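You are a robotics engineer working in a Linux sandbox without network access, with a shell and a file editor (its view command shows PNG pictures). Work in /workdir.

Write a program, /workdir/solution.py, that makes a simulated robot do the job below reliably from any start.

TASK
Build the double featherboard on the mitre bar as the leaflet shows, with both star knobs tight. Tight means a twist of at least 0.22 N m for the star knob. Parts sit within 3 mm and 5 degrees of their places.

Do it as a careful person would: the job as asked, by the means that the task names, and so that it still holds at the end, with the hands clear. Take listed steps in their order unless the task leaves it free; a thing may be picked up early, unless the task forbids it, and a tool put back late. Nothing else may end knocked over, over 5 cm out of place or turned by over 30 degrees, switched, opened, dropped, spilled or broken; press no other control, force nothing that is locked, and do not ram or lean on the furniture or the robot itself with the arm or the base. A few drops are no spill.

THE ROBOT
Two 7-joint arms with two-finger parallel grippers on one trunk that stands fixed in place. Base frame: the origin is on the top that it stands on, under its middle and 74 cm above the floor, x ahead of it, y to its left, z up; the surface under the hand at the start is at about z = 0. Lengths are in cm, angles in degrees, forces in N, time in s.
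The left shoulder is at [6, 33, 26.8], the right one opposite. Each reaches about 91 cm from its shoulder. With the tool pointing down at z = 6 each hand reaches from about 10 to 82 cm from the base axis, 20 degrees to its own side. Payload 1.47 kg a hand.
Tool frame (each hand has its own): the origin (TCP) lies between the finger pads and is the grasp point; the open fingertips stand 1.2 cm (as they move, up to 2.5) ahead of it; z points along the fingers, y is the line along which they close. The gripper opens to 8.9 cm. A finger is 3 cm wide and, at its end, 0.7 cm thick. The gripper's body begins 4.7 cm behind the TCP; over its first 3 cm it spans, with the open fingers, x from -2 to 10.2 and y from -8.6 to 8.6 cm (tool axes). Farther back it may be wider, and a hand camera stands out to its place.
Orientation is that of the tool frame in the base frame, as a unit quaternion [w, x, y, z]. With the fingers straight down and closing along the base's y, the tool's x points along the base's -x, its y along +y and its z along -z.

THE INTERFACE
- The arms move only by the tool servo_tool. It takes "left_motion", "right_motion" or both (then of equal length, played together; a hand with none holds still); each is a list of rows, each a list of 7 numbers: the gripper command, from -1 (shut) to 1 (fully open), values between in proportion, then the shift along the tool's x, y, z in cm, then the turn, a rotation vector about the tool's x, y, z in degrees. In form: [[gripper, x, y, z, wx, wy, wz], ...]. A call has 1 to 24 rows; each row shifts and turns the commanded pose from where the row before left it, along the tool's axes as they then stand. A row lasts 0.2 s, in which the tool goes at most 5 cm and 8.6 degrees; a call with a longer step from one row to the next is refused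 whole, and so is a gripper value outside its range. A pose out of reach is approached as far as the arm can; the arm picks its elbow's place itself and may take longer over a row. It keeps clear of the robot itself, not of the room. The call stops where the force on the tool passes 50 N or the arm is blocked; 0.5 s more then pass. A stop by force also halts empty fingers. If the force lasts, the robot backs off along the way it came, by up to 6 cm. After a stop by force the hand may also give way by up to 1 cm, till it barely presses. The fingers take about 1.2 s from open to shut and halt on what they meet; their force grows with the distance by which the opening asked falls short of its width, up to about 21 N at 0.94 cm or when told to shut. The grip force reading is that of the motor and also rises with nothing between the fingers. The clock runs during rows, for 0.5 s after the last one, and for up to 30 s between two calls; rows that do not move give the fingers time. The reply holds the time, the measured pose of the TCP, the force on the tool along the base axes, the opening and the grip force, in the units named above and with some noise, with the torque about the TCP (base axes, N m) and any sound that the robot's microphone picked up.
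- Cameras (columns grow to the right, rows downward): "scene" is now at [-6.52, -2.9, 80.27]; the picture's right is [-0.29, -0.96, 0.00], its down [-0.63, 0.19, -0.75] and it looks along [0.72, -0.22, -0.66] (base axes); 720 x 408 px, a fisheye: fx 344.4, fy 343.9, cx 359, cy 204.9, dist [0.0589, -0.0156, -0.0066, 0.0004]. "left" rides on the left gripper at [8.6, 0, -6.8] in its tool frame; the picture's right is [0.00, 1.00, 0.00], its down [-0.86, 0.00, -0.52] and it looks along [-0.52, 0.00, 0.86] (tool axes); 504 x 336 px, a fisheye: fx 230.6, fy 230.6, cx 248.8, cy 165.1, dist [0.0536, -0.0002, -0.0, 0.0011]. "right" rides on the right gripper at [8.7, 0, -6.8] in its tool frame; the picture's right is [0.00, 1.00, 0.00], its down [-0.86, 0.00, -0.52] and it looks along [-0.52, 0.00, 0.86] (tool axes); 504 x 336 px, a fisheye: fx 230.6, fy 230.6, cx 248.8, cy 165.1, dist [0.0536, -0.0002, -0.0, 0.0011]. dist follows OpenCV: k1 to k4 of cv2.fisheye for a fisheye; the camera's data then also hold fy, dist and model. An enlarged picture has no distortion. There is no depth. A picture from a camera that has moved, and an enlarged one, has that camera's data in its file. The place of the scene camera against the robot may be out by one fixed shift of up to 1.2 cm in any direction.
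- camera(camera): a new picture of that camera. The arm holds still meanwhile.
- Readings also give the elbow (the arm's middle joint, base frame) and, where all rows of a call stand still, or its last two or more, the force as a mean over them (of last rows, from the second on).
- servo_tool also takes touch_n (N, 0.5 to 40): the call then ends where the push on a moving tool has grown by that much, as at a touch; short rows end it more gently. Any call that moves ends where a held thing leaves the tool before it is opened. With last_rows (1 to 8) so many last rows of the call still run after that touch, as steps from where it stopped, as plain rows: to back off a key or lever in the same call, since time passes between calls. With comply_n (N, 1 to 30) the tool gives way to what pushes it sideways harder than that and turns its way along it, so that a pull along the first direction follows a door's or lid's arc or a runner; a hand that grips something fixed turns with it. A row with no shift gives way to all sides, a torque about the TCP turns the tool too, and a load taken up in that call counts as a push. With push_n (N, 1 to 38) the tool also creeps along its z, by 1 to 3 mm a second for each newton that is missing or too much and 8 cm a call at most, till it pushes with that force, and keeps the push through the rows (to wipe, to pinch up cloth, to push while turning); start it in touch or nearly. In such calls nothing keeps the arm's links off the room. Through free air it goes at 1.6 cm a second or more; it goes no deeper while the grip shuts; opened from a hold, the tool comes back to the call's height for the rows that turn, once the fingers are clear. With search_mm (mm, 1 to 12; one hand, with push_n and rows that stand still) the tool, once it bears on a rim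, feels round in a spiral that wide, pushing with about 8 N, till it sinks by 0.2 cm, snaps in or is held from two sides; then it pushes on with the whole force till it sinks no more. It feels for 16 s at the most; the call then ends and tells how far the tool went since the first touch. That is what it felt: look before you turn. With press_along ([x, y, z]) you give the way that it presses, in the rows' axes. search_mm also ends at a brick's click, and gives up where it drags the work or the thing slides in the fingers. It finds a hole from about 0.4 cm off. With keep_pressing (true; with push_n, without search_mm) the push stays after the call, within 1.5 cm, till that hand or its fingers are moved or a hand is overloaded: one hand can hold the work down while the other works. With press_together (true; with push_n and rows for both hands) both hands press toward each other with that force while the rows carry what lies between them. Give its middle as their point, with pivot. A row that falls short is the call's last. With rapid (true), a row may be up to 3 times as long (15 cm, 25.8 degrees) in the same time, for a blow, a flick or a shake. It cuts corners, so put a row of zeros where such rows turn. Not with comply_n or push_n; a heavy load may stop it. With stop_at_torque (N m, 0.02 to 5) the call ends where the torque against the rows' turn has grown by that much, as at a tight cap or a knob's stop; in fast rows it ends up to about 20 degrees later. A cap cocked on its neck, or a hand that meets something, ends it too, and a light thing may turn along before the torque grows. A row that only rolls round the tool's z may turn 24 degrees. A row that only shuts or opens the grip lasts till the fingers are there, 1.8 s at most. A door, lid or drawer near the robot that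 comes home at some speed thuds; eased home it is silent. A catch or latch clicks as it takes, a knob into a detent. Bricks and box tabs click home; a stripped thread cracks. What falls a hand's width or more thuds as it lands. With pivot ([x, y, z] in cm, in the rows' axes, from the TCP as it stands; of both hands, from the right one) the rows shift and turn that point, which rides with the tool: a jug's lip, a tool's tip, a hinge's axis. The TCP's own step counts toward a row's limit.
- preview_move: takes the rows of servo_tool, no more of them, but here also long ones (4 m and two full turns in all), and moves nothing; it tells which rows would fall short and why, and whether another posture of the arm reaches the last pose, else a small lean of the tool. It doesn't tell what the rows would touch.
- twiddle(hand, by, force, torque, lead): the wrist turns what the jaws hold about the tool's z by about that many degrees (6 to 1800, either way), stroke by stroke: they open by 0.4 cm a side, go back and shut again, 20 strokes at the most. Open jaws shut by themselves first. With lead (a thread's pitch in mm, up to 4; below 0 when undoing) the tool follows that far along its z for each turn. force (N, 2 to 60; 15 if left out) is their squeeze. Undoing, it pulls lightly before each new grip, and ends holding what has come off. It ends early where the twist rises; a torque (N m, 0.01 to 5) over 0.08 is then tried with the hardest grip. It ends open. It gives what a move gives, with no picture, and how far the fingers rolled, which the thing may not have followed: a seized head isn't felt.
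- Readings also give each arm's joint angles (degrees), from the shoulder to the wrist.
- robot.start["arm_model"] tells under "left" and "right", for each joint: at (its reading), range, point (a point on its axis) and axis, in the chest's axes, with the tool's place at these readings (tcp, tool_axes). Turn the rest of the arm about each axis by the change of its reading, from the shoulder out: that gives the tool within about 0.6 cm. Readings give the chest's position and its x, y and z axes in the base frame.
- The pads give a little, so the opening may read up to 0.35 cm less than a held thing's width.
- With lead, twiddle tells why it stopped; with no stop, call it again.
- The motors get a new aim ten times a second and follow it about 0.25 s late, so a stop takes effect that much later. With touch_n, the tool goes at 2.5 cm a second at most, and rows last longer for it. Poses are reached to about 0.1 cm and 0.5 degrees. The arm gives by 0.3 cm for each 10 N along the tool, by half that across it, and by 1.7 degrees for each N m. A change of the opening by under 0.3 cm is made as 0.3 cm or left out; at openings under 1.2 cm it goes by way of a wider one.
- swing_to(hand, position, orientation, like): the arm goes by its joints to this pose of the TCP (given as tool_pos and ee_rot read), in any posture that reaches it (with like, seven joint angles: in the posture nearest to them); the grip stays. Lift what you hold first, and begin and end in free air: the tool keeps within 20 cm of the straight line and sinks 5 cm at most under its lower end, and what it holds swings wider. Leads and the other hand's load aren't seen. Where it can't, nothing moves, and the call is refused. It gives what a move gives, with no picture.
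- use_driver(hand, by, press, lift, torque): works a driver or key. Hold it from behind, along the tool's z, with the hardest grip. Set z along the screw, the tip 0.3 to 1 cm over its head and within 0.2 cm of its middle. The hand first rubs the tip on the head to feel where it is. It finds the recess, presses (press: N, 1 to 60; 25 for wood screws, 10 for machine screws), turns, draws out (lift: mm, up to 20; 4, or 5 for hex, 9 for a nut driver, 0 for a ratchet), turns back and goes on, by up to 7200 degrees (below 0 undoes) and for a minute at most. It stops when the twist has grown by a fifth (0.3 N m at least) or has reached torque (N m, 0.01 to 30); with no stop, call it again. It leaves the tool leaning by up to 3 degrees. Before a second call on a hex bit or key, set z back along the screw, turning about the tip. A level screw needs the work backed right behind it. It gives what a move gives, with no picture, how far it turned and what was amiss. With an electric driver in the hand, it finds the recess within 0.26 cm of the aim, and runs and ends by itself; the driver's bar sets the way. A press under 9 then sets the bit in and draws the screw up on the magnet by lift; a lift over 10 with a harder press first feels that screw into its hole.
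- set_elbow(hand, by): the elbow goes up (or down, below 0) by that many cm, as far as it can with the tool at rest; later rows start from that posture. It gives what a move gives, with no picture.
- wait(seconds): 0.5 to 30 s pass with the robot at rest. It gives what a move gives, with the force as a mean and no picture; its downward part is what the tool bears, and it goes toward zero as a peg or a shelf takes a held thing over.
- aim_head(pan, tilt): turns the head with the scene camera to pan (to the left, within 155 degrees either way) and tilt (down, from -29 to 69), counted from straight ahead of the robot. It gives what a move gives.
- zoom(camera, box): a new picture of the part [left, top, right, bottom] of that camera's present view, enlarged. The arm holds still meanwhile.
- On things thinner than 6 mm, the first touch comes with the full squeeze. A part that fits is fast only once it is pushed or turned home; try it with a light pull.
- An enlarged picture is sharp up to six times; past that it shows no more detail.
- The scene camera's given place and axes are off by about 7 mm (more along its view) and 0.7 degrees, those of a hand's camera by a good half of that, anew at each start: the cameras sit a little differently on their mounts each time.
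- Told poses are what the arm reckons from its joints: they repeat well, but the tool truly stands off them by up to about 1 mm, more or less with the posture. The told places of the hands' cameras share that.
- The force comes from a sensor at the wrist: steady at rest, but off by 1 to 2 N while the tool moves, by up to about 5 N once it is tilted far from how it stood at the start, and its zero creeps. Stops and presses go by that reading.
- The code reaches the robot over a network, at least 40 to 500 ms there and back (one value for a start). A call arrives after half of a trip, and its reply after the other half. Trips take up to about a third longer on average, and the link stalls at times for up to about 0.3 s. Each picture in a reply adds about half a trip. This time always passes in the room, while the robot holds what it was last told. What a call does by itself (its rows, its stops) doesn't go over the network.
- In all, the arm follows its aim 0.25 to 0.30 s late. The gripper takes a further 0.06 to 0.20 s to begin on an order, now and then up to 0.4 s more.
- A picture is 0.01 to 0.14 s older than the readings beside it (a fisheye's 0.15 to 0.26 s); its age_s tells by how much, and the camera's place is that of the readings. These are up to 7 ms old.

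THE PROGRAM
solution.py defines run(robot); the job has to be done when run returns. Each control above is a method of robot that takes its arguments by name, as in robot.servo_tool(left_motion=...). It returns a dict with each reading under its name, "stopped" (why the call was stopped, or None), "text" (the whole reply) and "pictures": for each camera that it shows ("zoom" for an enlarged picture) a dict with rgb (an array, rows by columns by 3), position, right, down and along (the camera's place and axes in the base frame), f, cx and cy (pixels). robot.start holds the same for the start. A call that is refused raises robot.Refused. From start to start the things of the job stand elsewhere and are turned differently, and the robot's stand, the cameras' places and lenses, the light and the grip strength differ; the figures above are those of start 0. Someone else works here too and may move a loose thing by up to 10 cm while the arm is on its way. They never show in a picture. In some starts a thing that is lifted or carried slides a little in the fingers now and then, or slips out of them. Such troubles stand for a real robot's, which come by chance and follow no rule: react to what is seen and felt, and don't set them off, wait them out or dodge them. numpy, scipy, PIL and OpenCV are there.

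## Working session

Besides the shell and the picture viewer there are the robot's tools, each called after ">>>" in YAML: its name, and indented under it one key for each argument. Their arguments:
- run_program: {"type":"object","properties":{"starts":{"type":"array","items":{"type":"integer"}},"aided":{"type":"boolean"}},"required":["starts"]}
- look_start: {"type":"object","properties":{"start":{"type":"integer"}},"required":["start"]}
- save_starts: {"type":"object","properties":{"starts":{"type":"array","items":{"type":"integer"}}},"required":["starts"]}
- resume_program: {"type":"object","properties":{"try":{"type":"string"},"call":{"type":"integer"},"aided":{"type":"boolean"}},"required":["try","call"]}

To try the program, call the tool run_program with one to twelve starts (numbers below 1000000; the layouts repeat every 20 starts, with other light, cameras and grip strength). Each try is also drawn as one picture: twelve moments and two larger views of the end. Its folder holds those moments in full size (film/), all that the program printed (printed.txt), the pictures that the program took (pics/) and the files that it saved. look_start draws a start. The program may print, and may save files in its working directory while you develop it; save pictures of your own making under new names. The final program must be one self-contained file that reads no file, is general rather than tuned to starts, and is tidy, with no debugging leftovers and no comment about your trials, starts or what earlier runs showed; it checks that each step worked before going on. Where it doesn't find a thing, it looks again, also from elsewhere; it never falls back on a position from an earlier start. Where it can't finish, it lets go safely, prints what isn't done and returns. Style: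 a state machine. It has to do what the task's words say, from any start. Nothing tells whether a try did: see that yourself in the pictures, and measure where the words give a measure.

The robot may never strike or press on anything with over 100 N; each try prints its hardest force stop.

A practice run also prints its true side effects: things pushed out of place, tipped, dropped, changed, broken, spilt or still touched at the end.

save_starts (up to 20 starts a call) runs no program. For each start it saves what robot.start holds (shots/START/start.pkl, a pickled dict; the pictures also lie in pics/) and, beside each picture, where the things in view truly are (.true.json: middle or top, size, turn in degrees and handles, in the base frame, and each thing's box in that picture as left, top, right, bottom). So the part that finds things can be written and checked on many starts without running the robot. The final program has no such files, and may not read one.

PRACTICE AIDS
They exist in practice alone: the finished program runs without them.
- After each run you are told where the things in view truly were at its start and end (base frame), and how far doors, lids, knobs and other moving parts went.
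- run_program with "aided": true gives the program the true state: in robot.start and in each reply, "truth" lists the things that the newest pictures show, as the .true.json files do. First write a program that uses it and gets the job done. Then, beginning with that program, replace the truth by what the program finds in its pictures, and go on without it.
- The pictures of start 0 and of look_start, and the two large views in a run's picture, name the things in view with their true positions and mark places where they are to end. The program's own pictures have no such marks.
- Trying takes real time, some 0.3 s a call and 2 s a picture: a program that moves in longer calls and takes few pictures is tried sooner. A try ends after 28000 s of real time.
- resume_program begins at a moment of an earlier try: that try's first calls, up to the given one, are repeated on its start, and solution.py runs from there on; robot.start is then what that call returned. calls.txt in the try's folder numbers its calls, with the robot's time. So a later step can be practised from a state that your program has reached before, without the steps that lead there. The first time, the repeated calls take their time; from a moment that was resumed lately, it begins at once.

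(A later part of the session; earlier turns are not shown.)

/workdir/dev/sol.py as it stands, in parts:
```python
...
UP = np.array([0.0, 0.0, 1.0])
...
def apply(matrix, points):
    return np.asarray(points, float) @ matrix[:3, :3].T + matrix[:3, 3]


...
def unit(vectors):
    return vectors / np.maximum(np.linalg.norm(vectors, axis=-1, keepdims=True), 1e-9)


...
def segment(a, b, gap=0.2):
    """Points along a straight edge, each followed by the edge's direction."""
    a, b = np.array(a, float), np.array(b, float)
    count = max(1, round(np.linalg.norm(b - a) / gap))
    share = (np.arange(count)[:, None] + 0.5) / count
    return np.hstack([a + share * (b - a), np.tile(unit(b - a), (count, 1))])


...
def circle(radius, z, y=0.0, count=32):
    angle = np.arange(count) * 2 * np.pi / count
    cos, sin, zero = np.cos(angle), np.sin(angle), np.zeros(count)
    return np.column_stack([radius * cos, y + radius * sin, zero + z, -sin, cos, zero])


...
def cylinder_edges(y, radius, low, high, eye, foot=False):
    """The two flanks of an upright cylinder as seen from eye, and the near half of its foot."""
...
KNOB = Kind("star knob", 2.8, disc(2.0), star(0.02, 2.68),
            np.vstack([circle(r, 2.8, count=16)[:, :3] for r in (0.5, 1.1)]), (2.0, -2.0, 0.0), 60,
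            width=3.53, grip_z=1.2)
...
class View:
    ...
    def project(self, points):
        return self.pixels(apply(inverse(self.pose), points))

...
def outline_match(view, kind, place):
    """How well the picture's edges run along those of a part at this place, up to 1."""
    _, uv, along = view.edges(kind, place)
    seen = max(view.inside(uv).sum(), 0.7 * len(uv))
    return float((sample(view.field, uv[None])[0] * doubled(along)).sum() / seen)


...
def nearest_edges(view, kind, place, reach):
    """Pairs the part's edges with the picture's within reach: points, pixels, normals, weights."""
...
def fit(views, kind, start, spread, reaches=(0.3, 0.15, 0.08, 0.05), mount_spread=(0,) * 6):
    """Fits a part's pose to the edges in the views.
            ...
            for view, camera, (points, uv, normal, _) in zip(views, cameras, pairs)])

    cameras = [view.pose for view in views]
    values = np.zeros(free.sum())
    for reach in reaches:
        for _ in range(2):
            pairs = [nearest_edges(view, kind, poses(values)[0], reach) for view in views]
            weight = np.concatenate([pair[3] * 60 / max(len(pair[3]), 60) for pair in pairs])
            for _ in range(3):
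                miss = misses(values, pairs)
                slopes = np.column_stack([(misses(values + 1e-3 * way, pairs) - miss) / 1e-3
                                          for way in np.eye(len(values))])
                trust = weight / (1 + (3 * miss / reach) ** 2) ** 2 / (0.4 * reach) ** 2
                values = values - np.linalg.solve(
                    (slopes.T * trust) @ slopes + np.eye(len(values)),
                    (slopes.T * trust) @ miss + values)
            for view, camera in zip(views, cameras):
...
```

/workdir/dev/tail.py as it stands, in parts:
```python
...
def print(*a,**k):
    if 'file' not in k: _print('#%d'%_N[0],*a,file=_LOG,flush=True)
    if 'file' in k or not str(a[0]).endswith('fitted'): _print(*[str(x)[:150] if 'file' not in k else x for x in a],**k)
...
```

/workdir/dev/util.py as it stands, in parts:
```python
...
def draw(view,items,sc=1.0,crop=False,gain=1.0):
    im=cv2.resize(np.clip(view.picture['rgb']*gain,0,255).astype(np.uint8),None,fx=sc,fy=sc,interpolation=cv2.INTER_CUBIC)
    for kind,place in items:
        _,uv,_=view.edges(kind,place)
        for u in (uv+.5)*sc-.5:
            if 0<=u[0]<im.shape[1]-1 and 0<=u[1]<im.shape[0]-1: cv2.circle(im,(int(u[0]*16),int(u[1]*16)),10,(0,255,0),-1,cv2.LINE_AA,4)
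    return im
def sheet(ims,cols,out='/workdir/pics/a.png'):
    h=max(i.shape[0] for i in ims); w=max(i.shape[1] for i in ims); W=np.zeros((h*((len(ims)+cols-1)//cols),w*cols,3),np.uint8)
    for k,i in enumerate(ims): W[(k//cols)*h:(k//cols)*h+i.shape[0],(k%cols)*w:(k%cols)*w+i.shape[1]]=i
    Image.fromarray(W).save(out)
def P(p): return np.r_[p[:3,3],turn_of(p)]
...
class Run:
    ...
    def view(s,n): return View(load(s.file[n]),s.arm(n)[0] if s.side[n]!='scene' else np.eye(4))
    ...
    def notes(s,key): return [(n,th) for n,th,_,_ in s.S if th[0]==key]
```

View /workdir/runs/012_start14/film.png

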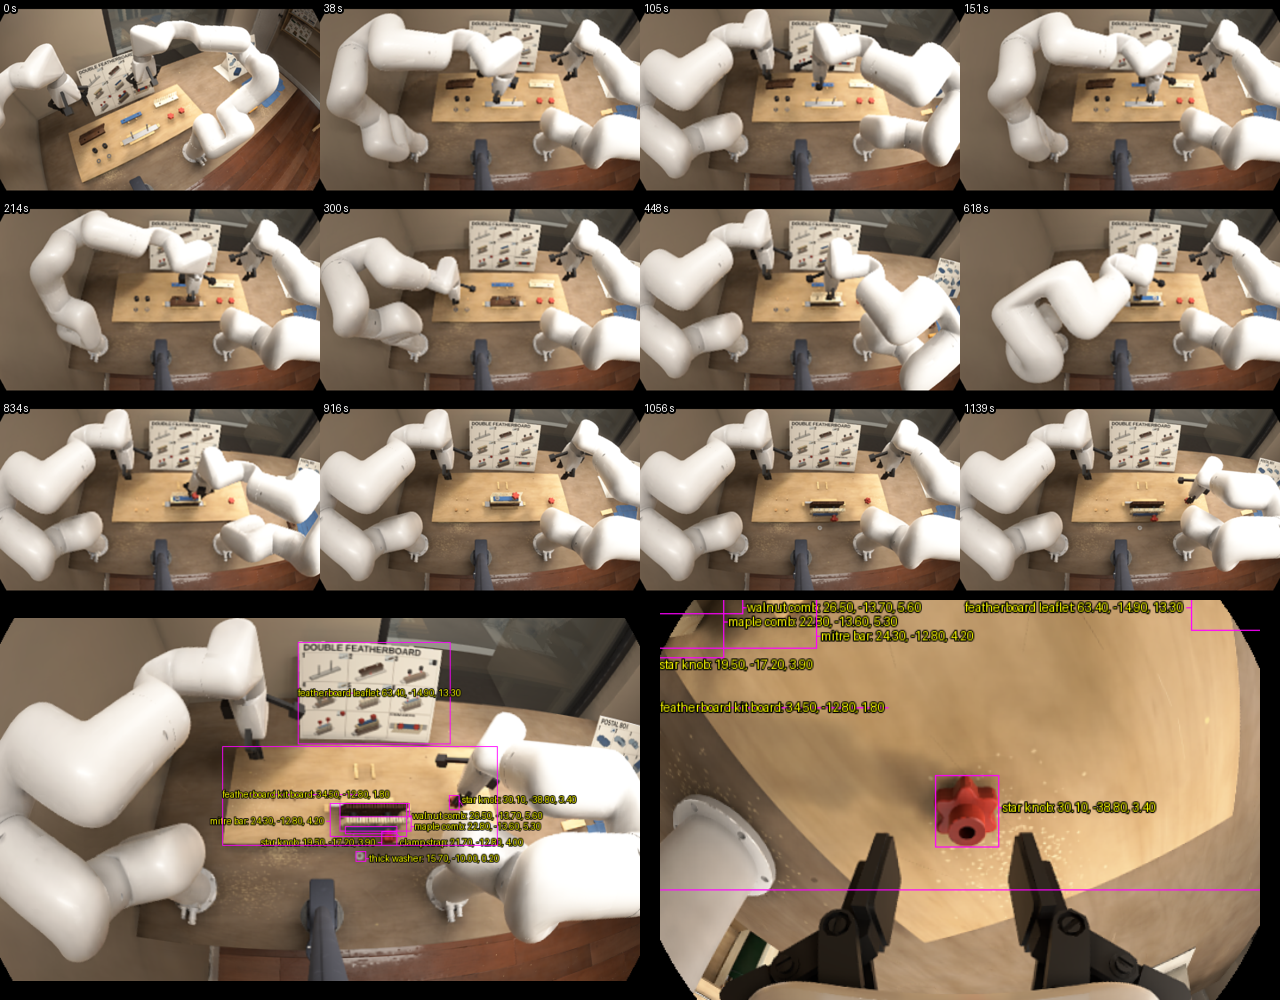

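```bash
cd /workdir/runs && grep -v truth 012_start14/trace.txt | sed -n '470,478p' | cut -c1-400; grep -v truth 012_start0/trace.txt | sed -n '200,204p;228,230p;418,424p' | cut -c1-400; nproc; cd ../dev; cat > t_k.py <<'EOF'
from util import *
ims=[]
for name,ns in [('012_start0',(401,406,412,417)),('012_start14',(368,373,379,384)),('012_start3',(348,353,359,364))]:
    r=Run(name)
    for n in ns: ims.append(r.view(n).picture['rgb'])
sheet(ims,4)
EOF
python3 t_k.py
```

```text
470 servo_tool right 968.6 [29.63, -40.5, 5.58] F [0.3, 0.5, 0.9] T [-0.07, 0.05, 0.03] w 3.52 e -30.21 j4 172.8 j7 -109.6 g 28.5  
471 zoom {'camera': 'right', 'box': [192, 161, 301, 272]}
472 servo_tool right 971.5 [29.61, -40.45, 7.06] F [0.3, 0.3, 0.1] T [-0.03, 0.05, 0.02] w 3.52 e -29.19 j4 172.2 j7 -110.7 g 28.0  
473 servo_tool right 973.7 [29.59, -40.43, 15.26] F [0.3, 0.1, 0.0] T [0.0, 0.04, 0.03] w 3.52 e -26.91 j4 165.2 j7 -110.1 g 27.8  
474 servo_tool right 977.5 [28.92, -17.72, 16.01] F [-3.1, -3.2, 0.2] T [-0.06, 0.44, 0.27] w 3.72 e -29.79 j4 158.1 j7 -74.9 g 27.9 stopped in row 14 (right hand): the force on the tool passed ['stops so far: 1, the hardest at 59 N']
475 servo_tool right 979.0 [28.94, -17.69, 16.02] F [-2.6, -2.3, -0.9] T [-0.05, 0.39, 0.24] w 3.72 e -29.8 j4 157.9 j7 -74.8 g 27.8  ['stops so far: 1, the hardest at 59 N']
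476 zoom {'camera': 'right', 'box': [191, 161, 300, 272]}
477 servo_tool right 983.7 [28.9, -9.93, 14.75] F [0.0, 0.1, 0.1] T [-0.01, 0.0, 0.03] w 0.0 e -29.39 j4 152.1 j7 -64.6 g 19.2 stopped in row 14 (right hand): the held thing left the tool ['stops so far: 1, the hardest at 59 N']
478 servo_tool right 985.4 [28.89, -9.93, 14.74] F [0.3, 0.3, 0.2] T [-0.03, 0.04, 0.03] w 1.21 e -29.4 j4 152.2 j7 -64.7 g 0.1  ['stops so far: 1, the hardest at 59 N']
200 servo_tool right 306.3 [41.61, -22.06, 4.32] F [0.3, 0.0, 0.2] T [0.01, 0.05, 0.0] w 5.61 e -33.0 j4 148.9 j7 -64.4 g 20.4  
201 servo_tool right 307.4 [41.61, -22.06, 4.32] F [0.4, 0.1, 0.2] T [-0.01, 0.04, 0.0] w 5.61 e -33.0 j4 148.9 j7 -64.4 g 20.5  
202 zoom {'camera': 'right', 'box': [127, 19, 351, 327]}
203 servo_tool right 309.6 [41.57, -22.02, 5.87] F [0.1, 0.2, -0.9] T [0.0, 0.01, -0.01] w 5.61 e -31.7 j4 148.8 j7 -69.4 g 20.8  
204 servo_tool right 312.2 [41.63, -22.03, 13.98] F [0.0, -0.1, -0.1] T [0.05, 0.0, 0.0] w 0.0 e -27.1 j4 143.8 j7 -82.3 g 1.5 stopped in row 6 (right hand): the held thing left the tool; 
228 zoom {'camera': 'right', 'box': [129, 17, 354, 326]}
229 servo_tool right 352.0 [41.61, -22.16, 5.87] F [-0.2, 0.1, -0.2] T [0.02, -0.03, 0.0] w 5.61 e -31.69 j4 148.7 j7 -69.4 g 0.1  
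230 servo_tool right 352.6 [41.57, -22.16, 6.2] F [-0.2, 0.1, 0.0] T [0.0, -0.02, 0.0] w 2.94 e -31.4 j4 148.7 j7 -70.5 g 1.2 stopped in row 1 (right hand): the held thing left the tool; 
418 servo_tool right 604.8 [28.47, -2.86, 14.09] F [0.4, 0.4, -0.4] T [-0.04, 0.08, 0.0] w 3.53 e -25.41 j4 143.4 j7 -64.1 g 21.0  
419 servo_tool right 606.8 [28.54, -2.8, 13.77] F [0.0, 0.6, 0.4] T [-0.06, 0.08, -0.01] w 3.53 e -25.3 j4 143.5 j7 -63.9 g 21.4 stopped in row 6 (right hand): the force on the tool changed 
420 twiddle right 673.6 [28.59, -2.67, 13.32] F [0.4, 0.6, -0.2] T [-0.08, 0.08, -0.01] w 5.33 e -28.71 j4 144.4 j7 118.0 g 0.1  ['fingers rolled: 1070.0', 'strokes: 7']
421 twiddle right 739.1 [28.57, -2.68, 13.17] F [0.4, 0.6, -0.4] T [-0.08, 0.09, 0.0] w 5.24 e -27.41 j4 144.1 j7 175.7 g 0.0  ['fingers rolled: 960.0', 'strokes: 6']
422 twiddle right 760.9 [28.45, -2.56, 13.21] F [0.6, 0.5, -0.3] T [-0.07, 0.1, 0.0] w 5.33 e -30.8 j4 145.1 j7 16.6 g 0.0 the twist at the wrist rose to the torque asked for ['fingers rolled: 1.0', 'strokes: 2']
423 servo_tool right 762.0 [28.45, -2.56, 13.2] F [0.4, 0.5, -0.2] T [-0.05, 0.09, 0.0] w 4.71 e -30.8 j4 145.1 j7 16.6 g 0.1  
424 servo_tool right 763.1 [28.38, -2.51, 15.49] F [0.4, 0.5, -0.3] T [-0.06, 0.08, 0.0] w 4.71 e -31.5 j4 143.4 j7 15.4 g 0.0  
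2
```

View /workdir/pics/a.png

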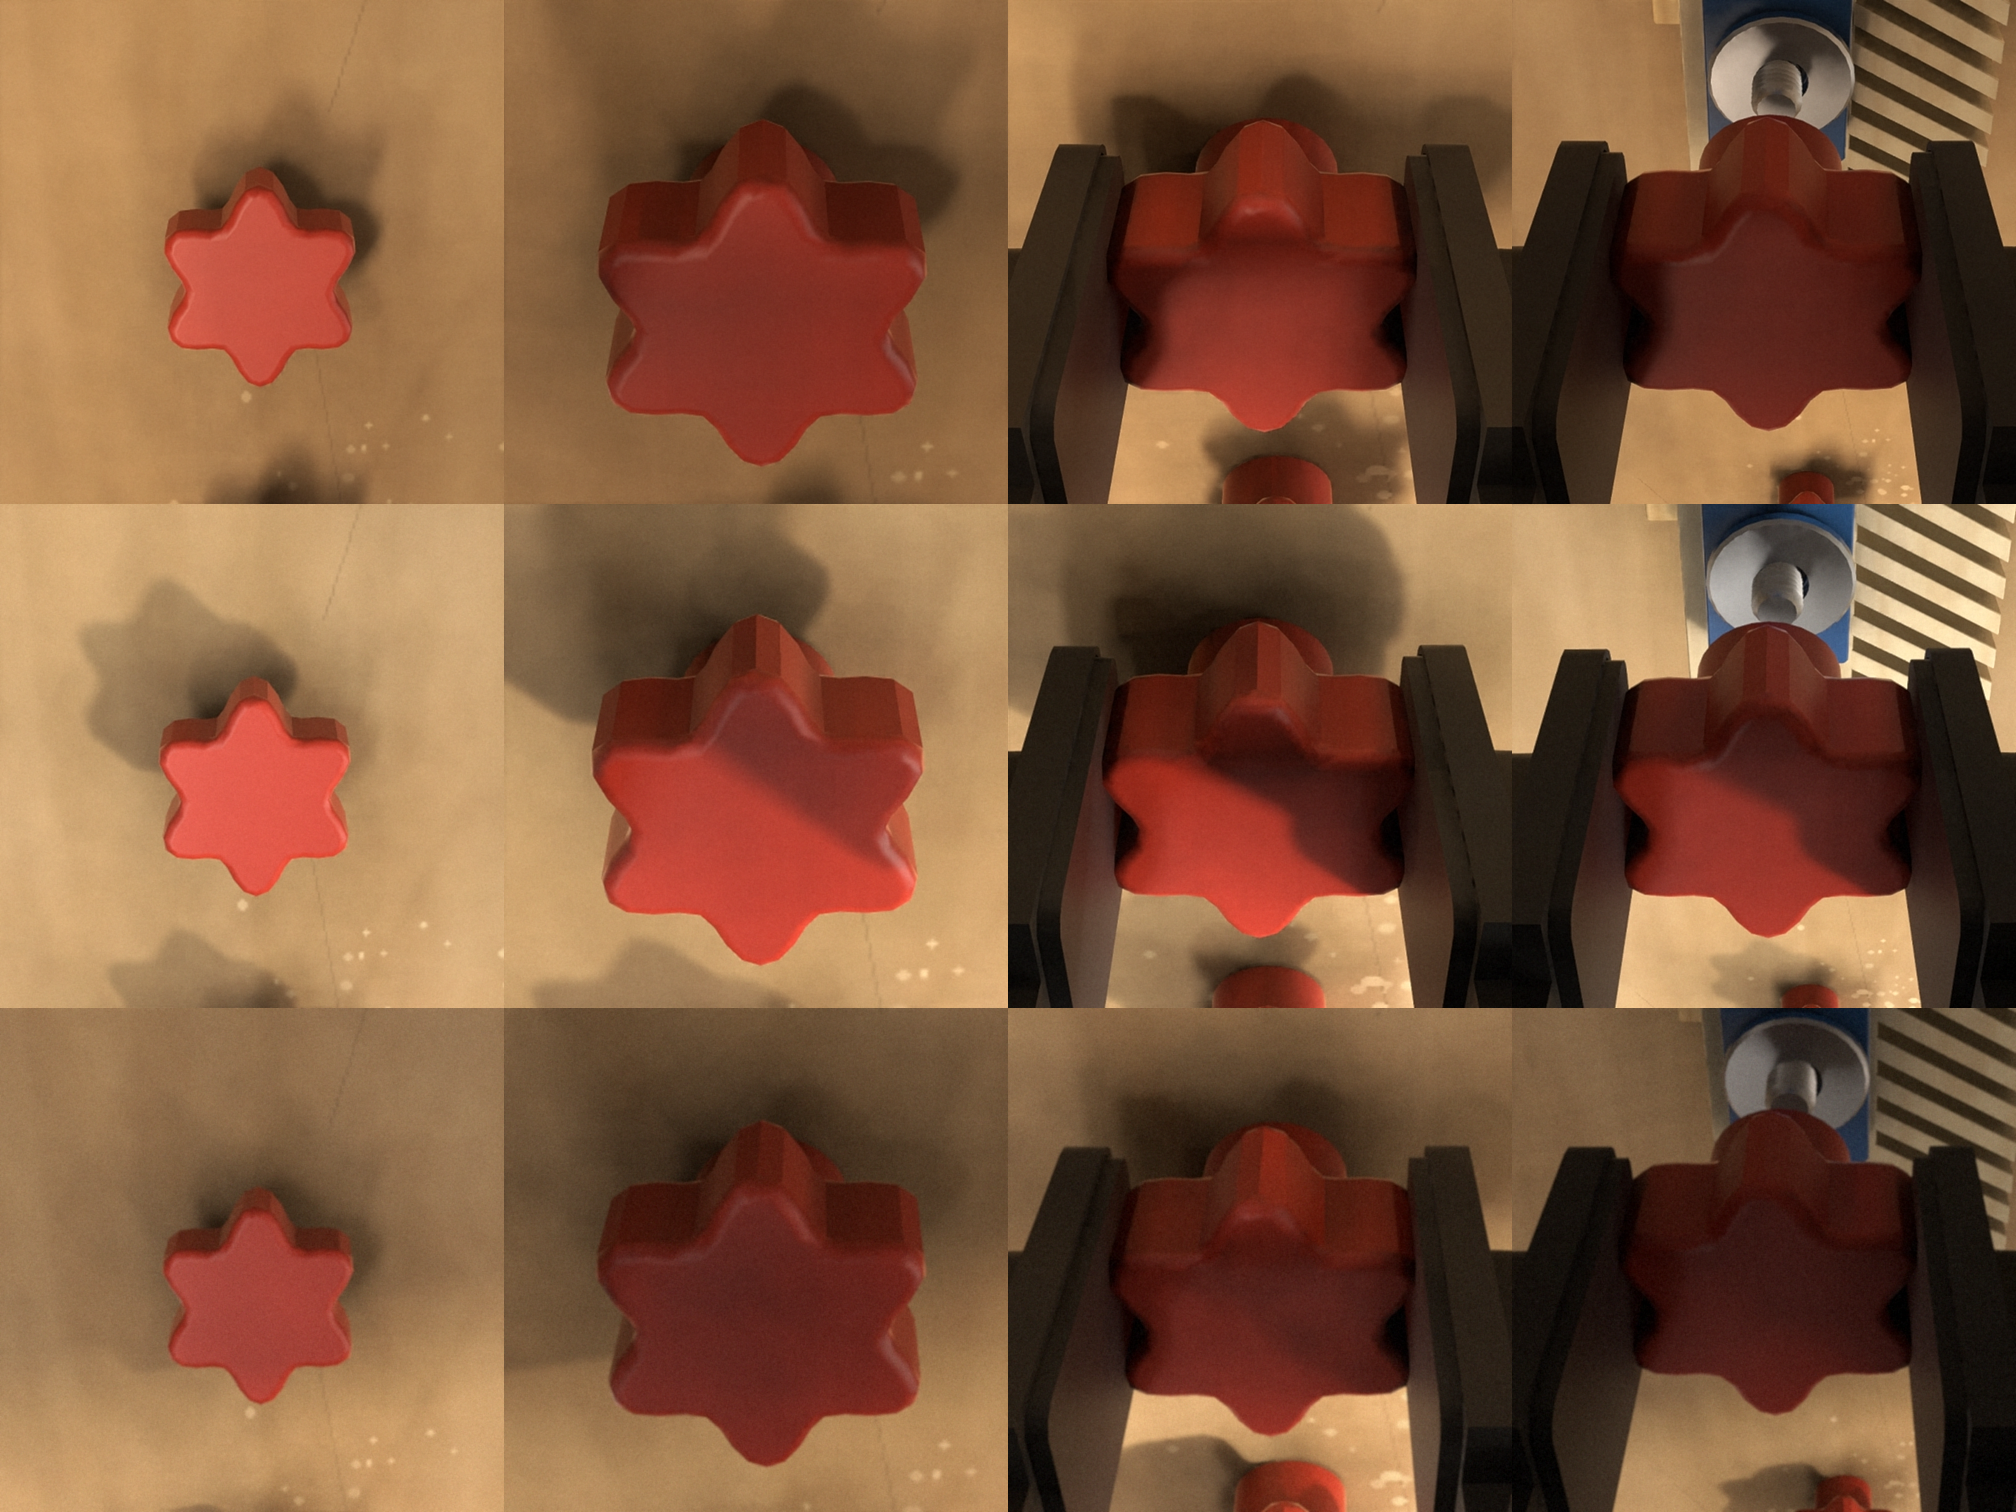

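```bash
cd /workdir
cd dev; cat > t_k2.py <<'EOF'
from util import *
from dataclasses import dataclass
D=dict(a=1.25,f=0.2,h=1.0,m=1.71,amp=0.29,H=2.8)
def ring(inset,z,count=96):
    angle=np.arange(count)*2*np.pi/count; radius=D['m']+D['amp']*np.cos(6*angle)
    p=np.column_stack([radius*np.sin(angle),radius*np.cos(angle),np.full(count,z)]); t=unit(np.roll(p,-1,0)-np.roll(p,1,0))
    return np.hstack([p-inset*np.cross(UP,t),t])
def depth(p):
    x,y,z=np.moveaxis(p,-1,0); r=np.hypot(x,y); th=np.arctan2(x,y)
    R=D['m']+D['amp']*np.cos(6*th); side=(r-R)/np.hypot(1,6*D['amp']*np.sin(6*th)/R); f=D['f']
    u,v=side+f,z-D['H']+f
    star=np.maximum(np.hypot(np.maximum(u,0),np.maximum(v,0))+np.minimum(np.maximum(u,v),0)-f,D['a']-z)
    return np.minimum(star,np.maximum(r-D['h'],np.maximum(-z,z-D['a']-0.1)))
T=np.r_[0.03,0.07,np.arange(0.12,1,0.08),np.arange(1,4.5,0.15)]; T=np.r_[T,-T]
class K(Kind):
    def edges(s,eye):
        f=D['f']; e=[ring(f*(1-np.cos(p)),D['H']-f+f*np.sin(p)) for p in np.radians((10,35,60))]+[ring(0,D['a']),circle(D['h'],0,count=48),cylinder_edges(0,D['h'],0,D['a'],eye)]
        b=ring(0,0,384); side=np.cross(b[:,3:],b[:,:3]-eye)[:,2]>0
        for p in b[side!=np.roll(side,1)]: e.append(segment((*p[:2],D['a']),(*p[:2],D['H']-f),0.15))
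        e=np.vstack(e); ray=unit(e[:,:3]-eye)
        return e[depth(e[:,None,:3]+T[:,None]*ray[:,None]).min(1)>-0.008]
KN=K(**{k:getattr(KNOB,k) for k in KNOB.__dataclass_fields__})
if __name__=='__main__':
    data=[]
    for name,ns,y0 in [('012_start0',(401,406,412,417),2),('012_start14',(368,373,379,384),-13),('012_start3',(348,353,359,364),7)]:
        r=Run(name); pl=[th[3] for n,th in r.notes('free') if n==ns[1]][0]
        data.append(([r.view(n) for n in ns[:3]],pl))
    def cost(show=False):
        c=[];ims=[]
        for vs,pl in data:
            for v in vs:
                p=fit([v],KN,pl,(0.2,0.2,0.2,0,0,2),(0.1,0.05))[0]
                pts,uv,nrm,w=nearest_edges(v,KN,p,0.08); m=((v.project(apply(p,pts))-uv)*nrm).sum(1)
                c.append(np.average(np.minimum(np.abs(m),0.03),weights=w))
                if show: print(P(p),round(outline_match(v,KN,p),2),round(c[-1],4)); ims.append(draw(v,[(KN,p)],1.2))
        if show: sheet(ims,3)
        return np.mean(c)
    best=cost(); print(best)
    for it in range(2):
      for k,st in (('a',0.05),('f',0.04),('h',0.03),('amp',0.01),('m',0.01)):
        for sg in (1,-1):
            while True:
                D[k]+=sg*st; c=cost()
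                if c<best: best=c
                else: D[k]-=sg*st; break
        print(k,round(D[k],3),best)
    cost(True)
EOF
time python3 t_k2.py
```

```text
0.010797545902731291
a 1.3 0.01052333453615685
f 0.2 0.01052333453615685
h 1.0 0.01052333453615685
amp 0.28 0.010415423362830264
m 1.71 0.010415423362830264
a 1.25 0.010074530750328351
f 0.24 0.009450775152626415
h 1.0 0.009450775152626415
amp 0.28 0.009450775152626415
m 1.71 0.009450775152626415
[ 29.397 -18.005   1.866   0.      0.      0.001] 0.81 0.0102
[ 29.388 -18.033   1.917   0.      0.      0.003] 0.7 0.0081
[ 29.284 -18.091   1.897   0.      0.     -0.136] 0.73 0.0095
[ 29.608 -33.029   1.882   0.      0.     -0.151] 0.79 0.0116
[ 29.612 -33.033   1.908   0.      0.     -0.171] 0.71 0.0085
[ 29.557 -33.075   1.88    0.      0.     -0.872] 0.75 0.0077
[ 29.473 -13.114   1.816   0.      0.     -0.256] 0.76 0.0121
[ 29.464 -13.081   1.909   0.      0.      0.059] 0.7 0.0089
[ 29.423 -13.114   1.883   0.      0.      0.129] 0.74 0.0084
real	0m12.696s
user	0m12.241s
sys	0m0.252s
```

View /workdir/pics/a.png

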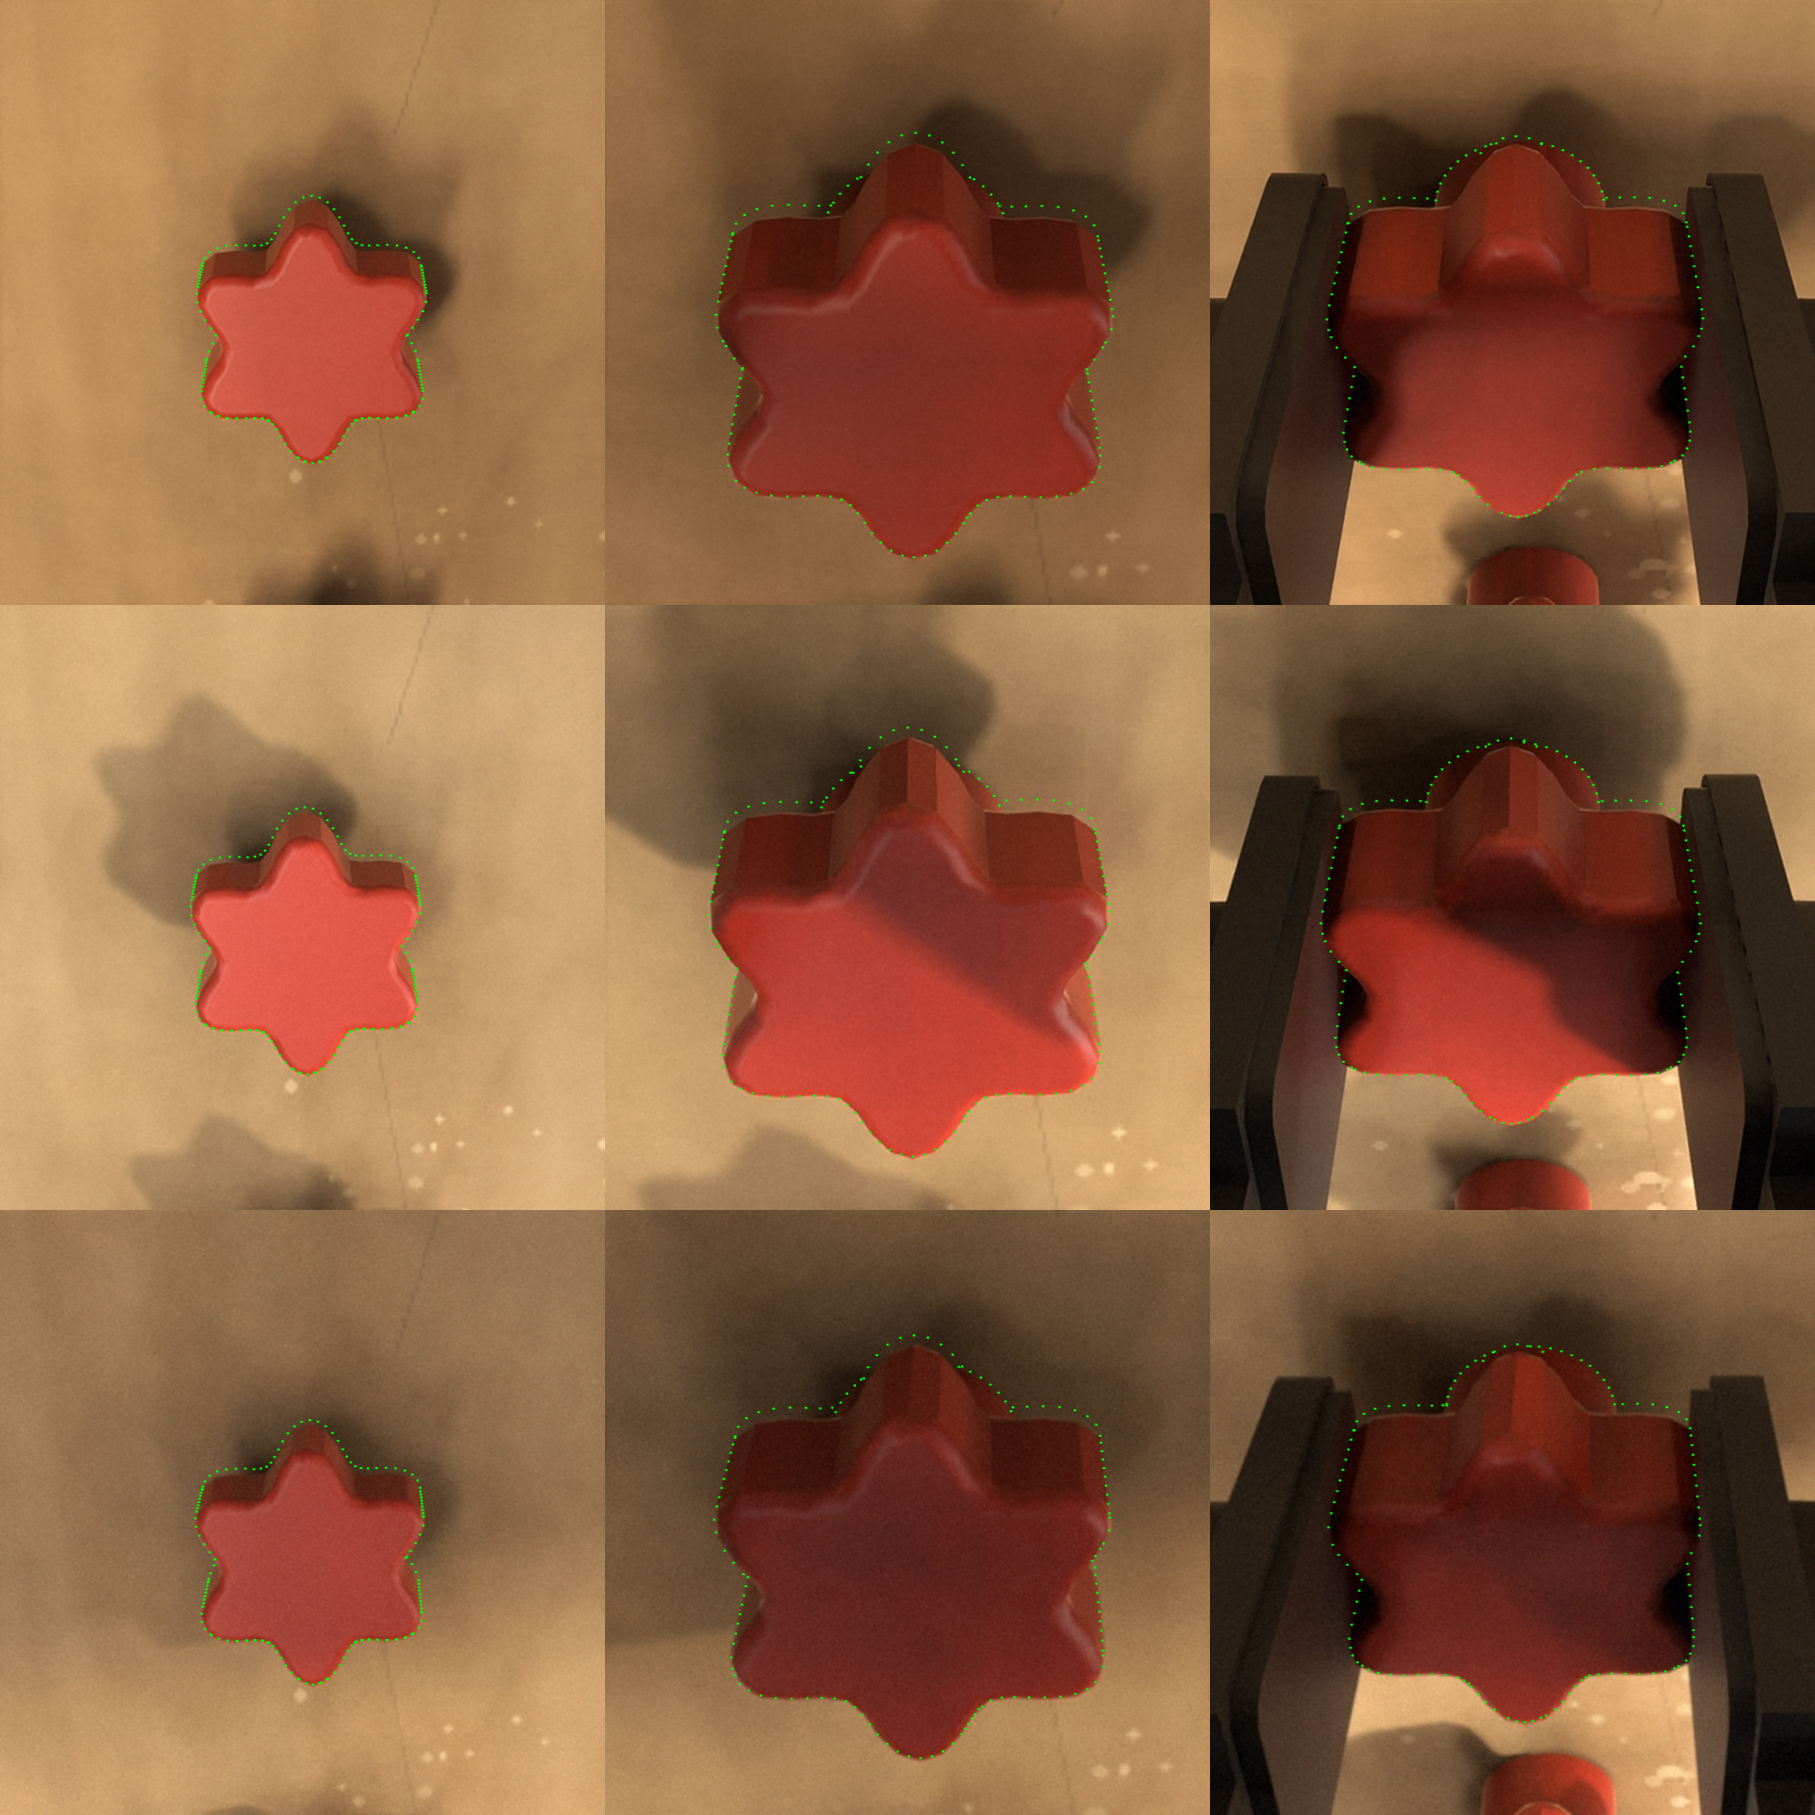

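```bash
cd /workdir/dev; python3 - <<'EOF'
s=open('t_k2.py').read()
s=s.replace("D=dict(a=1.25,f=0.2,h=1.0,m=1.71,amp=0.29,H=2.8)","D=dict(a=1.4,f=0.26,h=1.0,m=1.70,amp=0.28,H=2.74,b=0.05)")
s=s.replace("circle(D['h'],0,count=48)","circle(D['h'],D['b'],count=48)").replace("np.maximum(-z,z-D['a']-0.1)","np.maximum(D['b']-z,z-D['a']-0.1)")
s=s.replace("(0.2,0.2,0.2,0,0,2)","(0.2,0.2,0,0,0,2)").replace("c.append(np.average(np.minimum(np.abs(m),0.03),weights=w))","c.append(np.average(np.minimum(np.abs(m),0.04),weights=w)+0.02*(1-outline_match(v,KN,p)))")
s=s.replace("(('a',0.05),('f',0.04),('h',0.03),('amp',0.01),('m',0.01))","(('a',0.02),('H',0.02),('f',0.03),('h',0.02),('b',0.04),('amp',0.007),('m',0.007))").replace("range(2)","range(3)")
open('t_k2.py','w').write(s)
EOF
time python3 t_k2.py | tail -17
```

```text
m 1.7 0.010920792823185217
a 1.4 0.010920792823185217
H 2.76 0.010920792823185217
f 0.29 0.010920792823185217
h 1.02 0.010920792823185217
b 0.01 0.010920792823185217
amp 0.287 0.010920792823185217
m 1.7 0.010920792823185217
[ 29.397 -17.995   2.      0.      0.      0.028] 0.95 0.0077
[ 29.387 -18.034   2.      0.      0.     -0.019] 0.9 0.009
[ 29.284 -18.04    2.      0.      0.     -0.352] 0.84 0.0137
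[ 29.609 -33.021   2.      0.      0.     -0.156] 0.95 0.0083
[ 29.613 -33.024   2.      0.      0.     -0.232] 0.9 0.0087
[ 29.561 -33.011   2.      0.      0.     -0.941] 0.82 0.0144
[ 29.476 -13.079   2.      0.      0.     -0.357] 0.9 0.0135
[ 29.465 -13.073   2.      0.      0.     -0.056] 0.87 0.0098
[ 29.432 -13.049   2.      0.      0.      0.288] 0.84 0.0132
real	0m21.688s
user	0m21.267s
sys	0m0.165s
```

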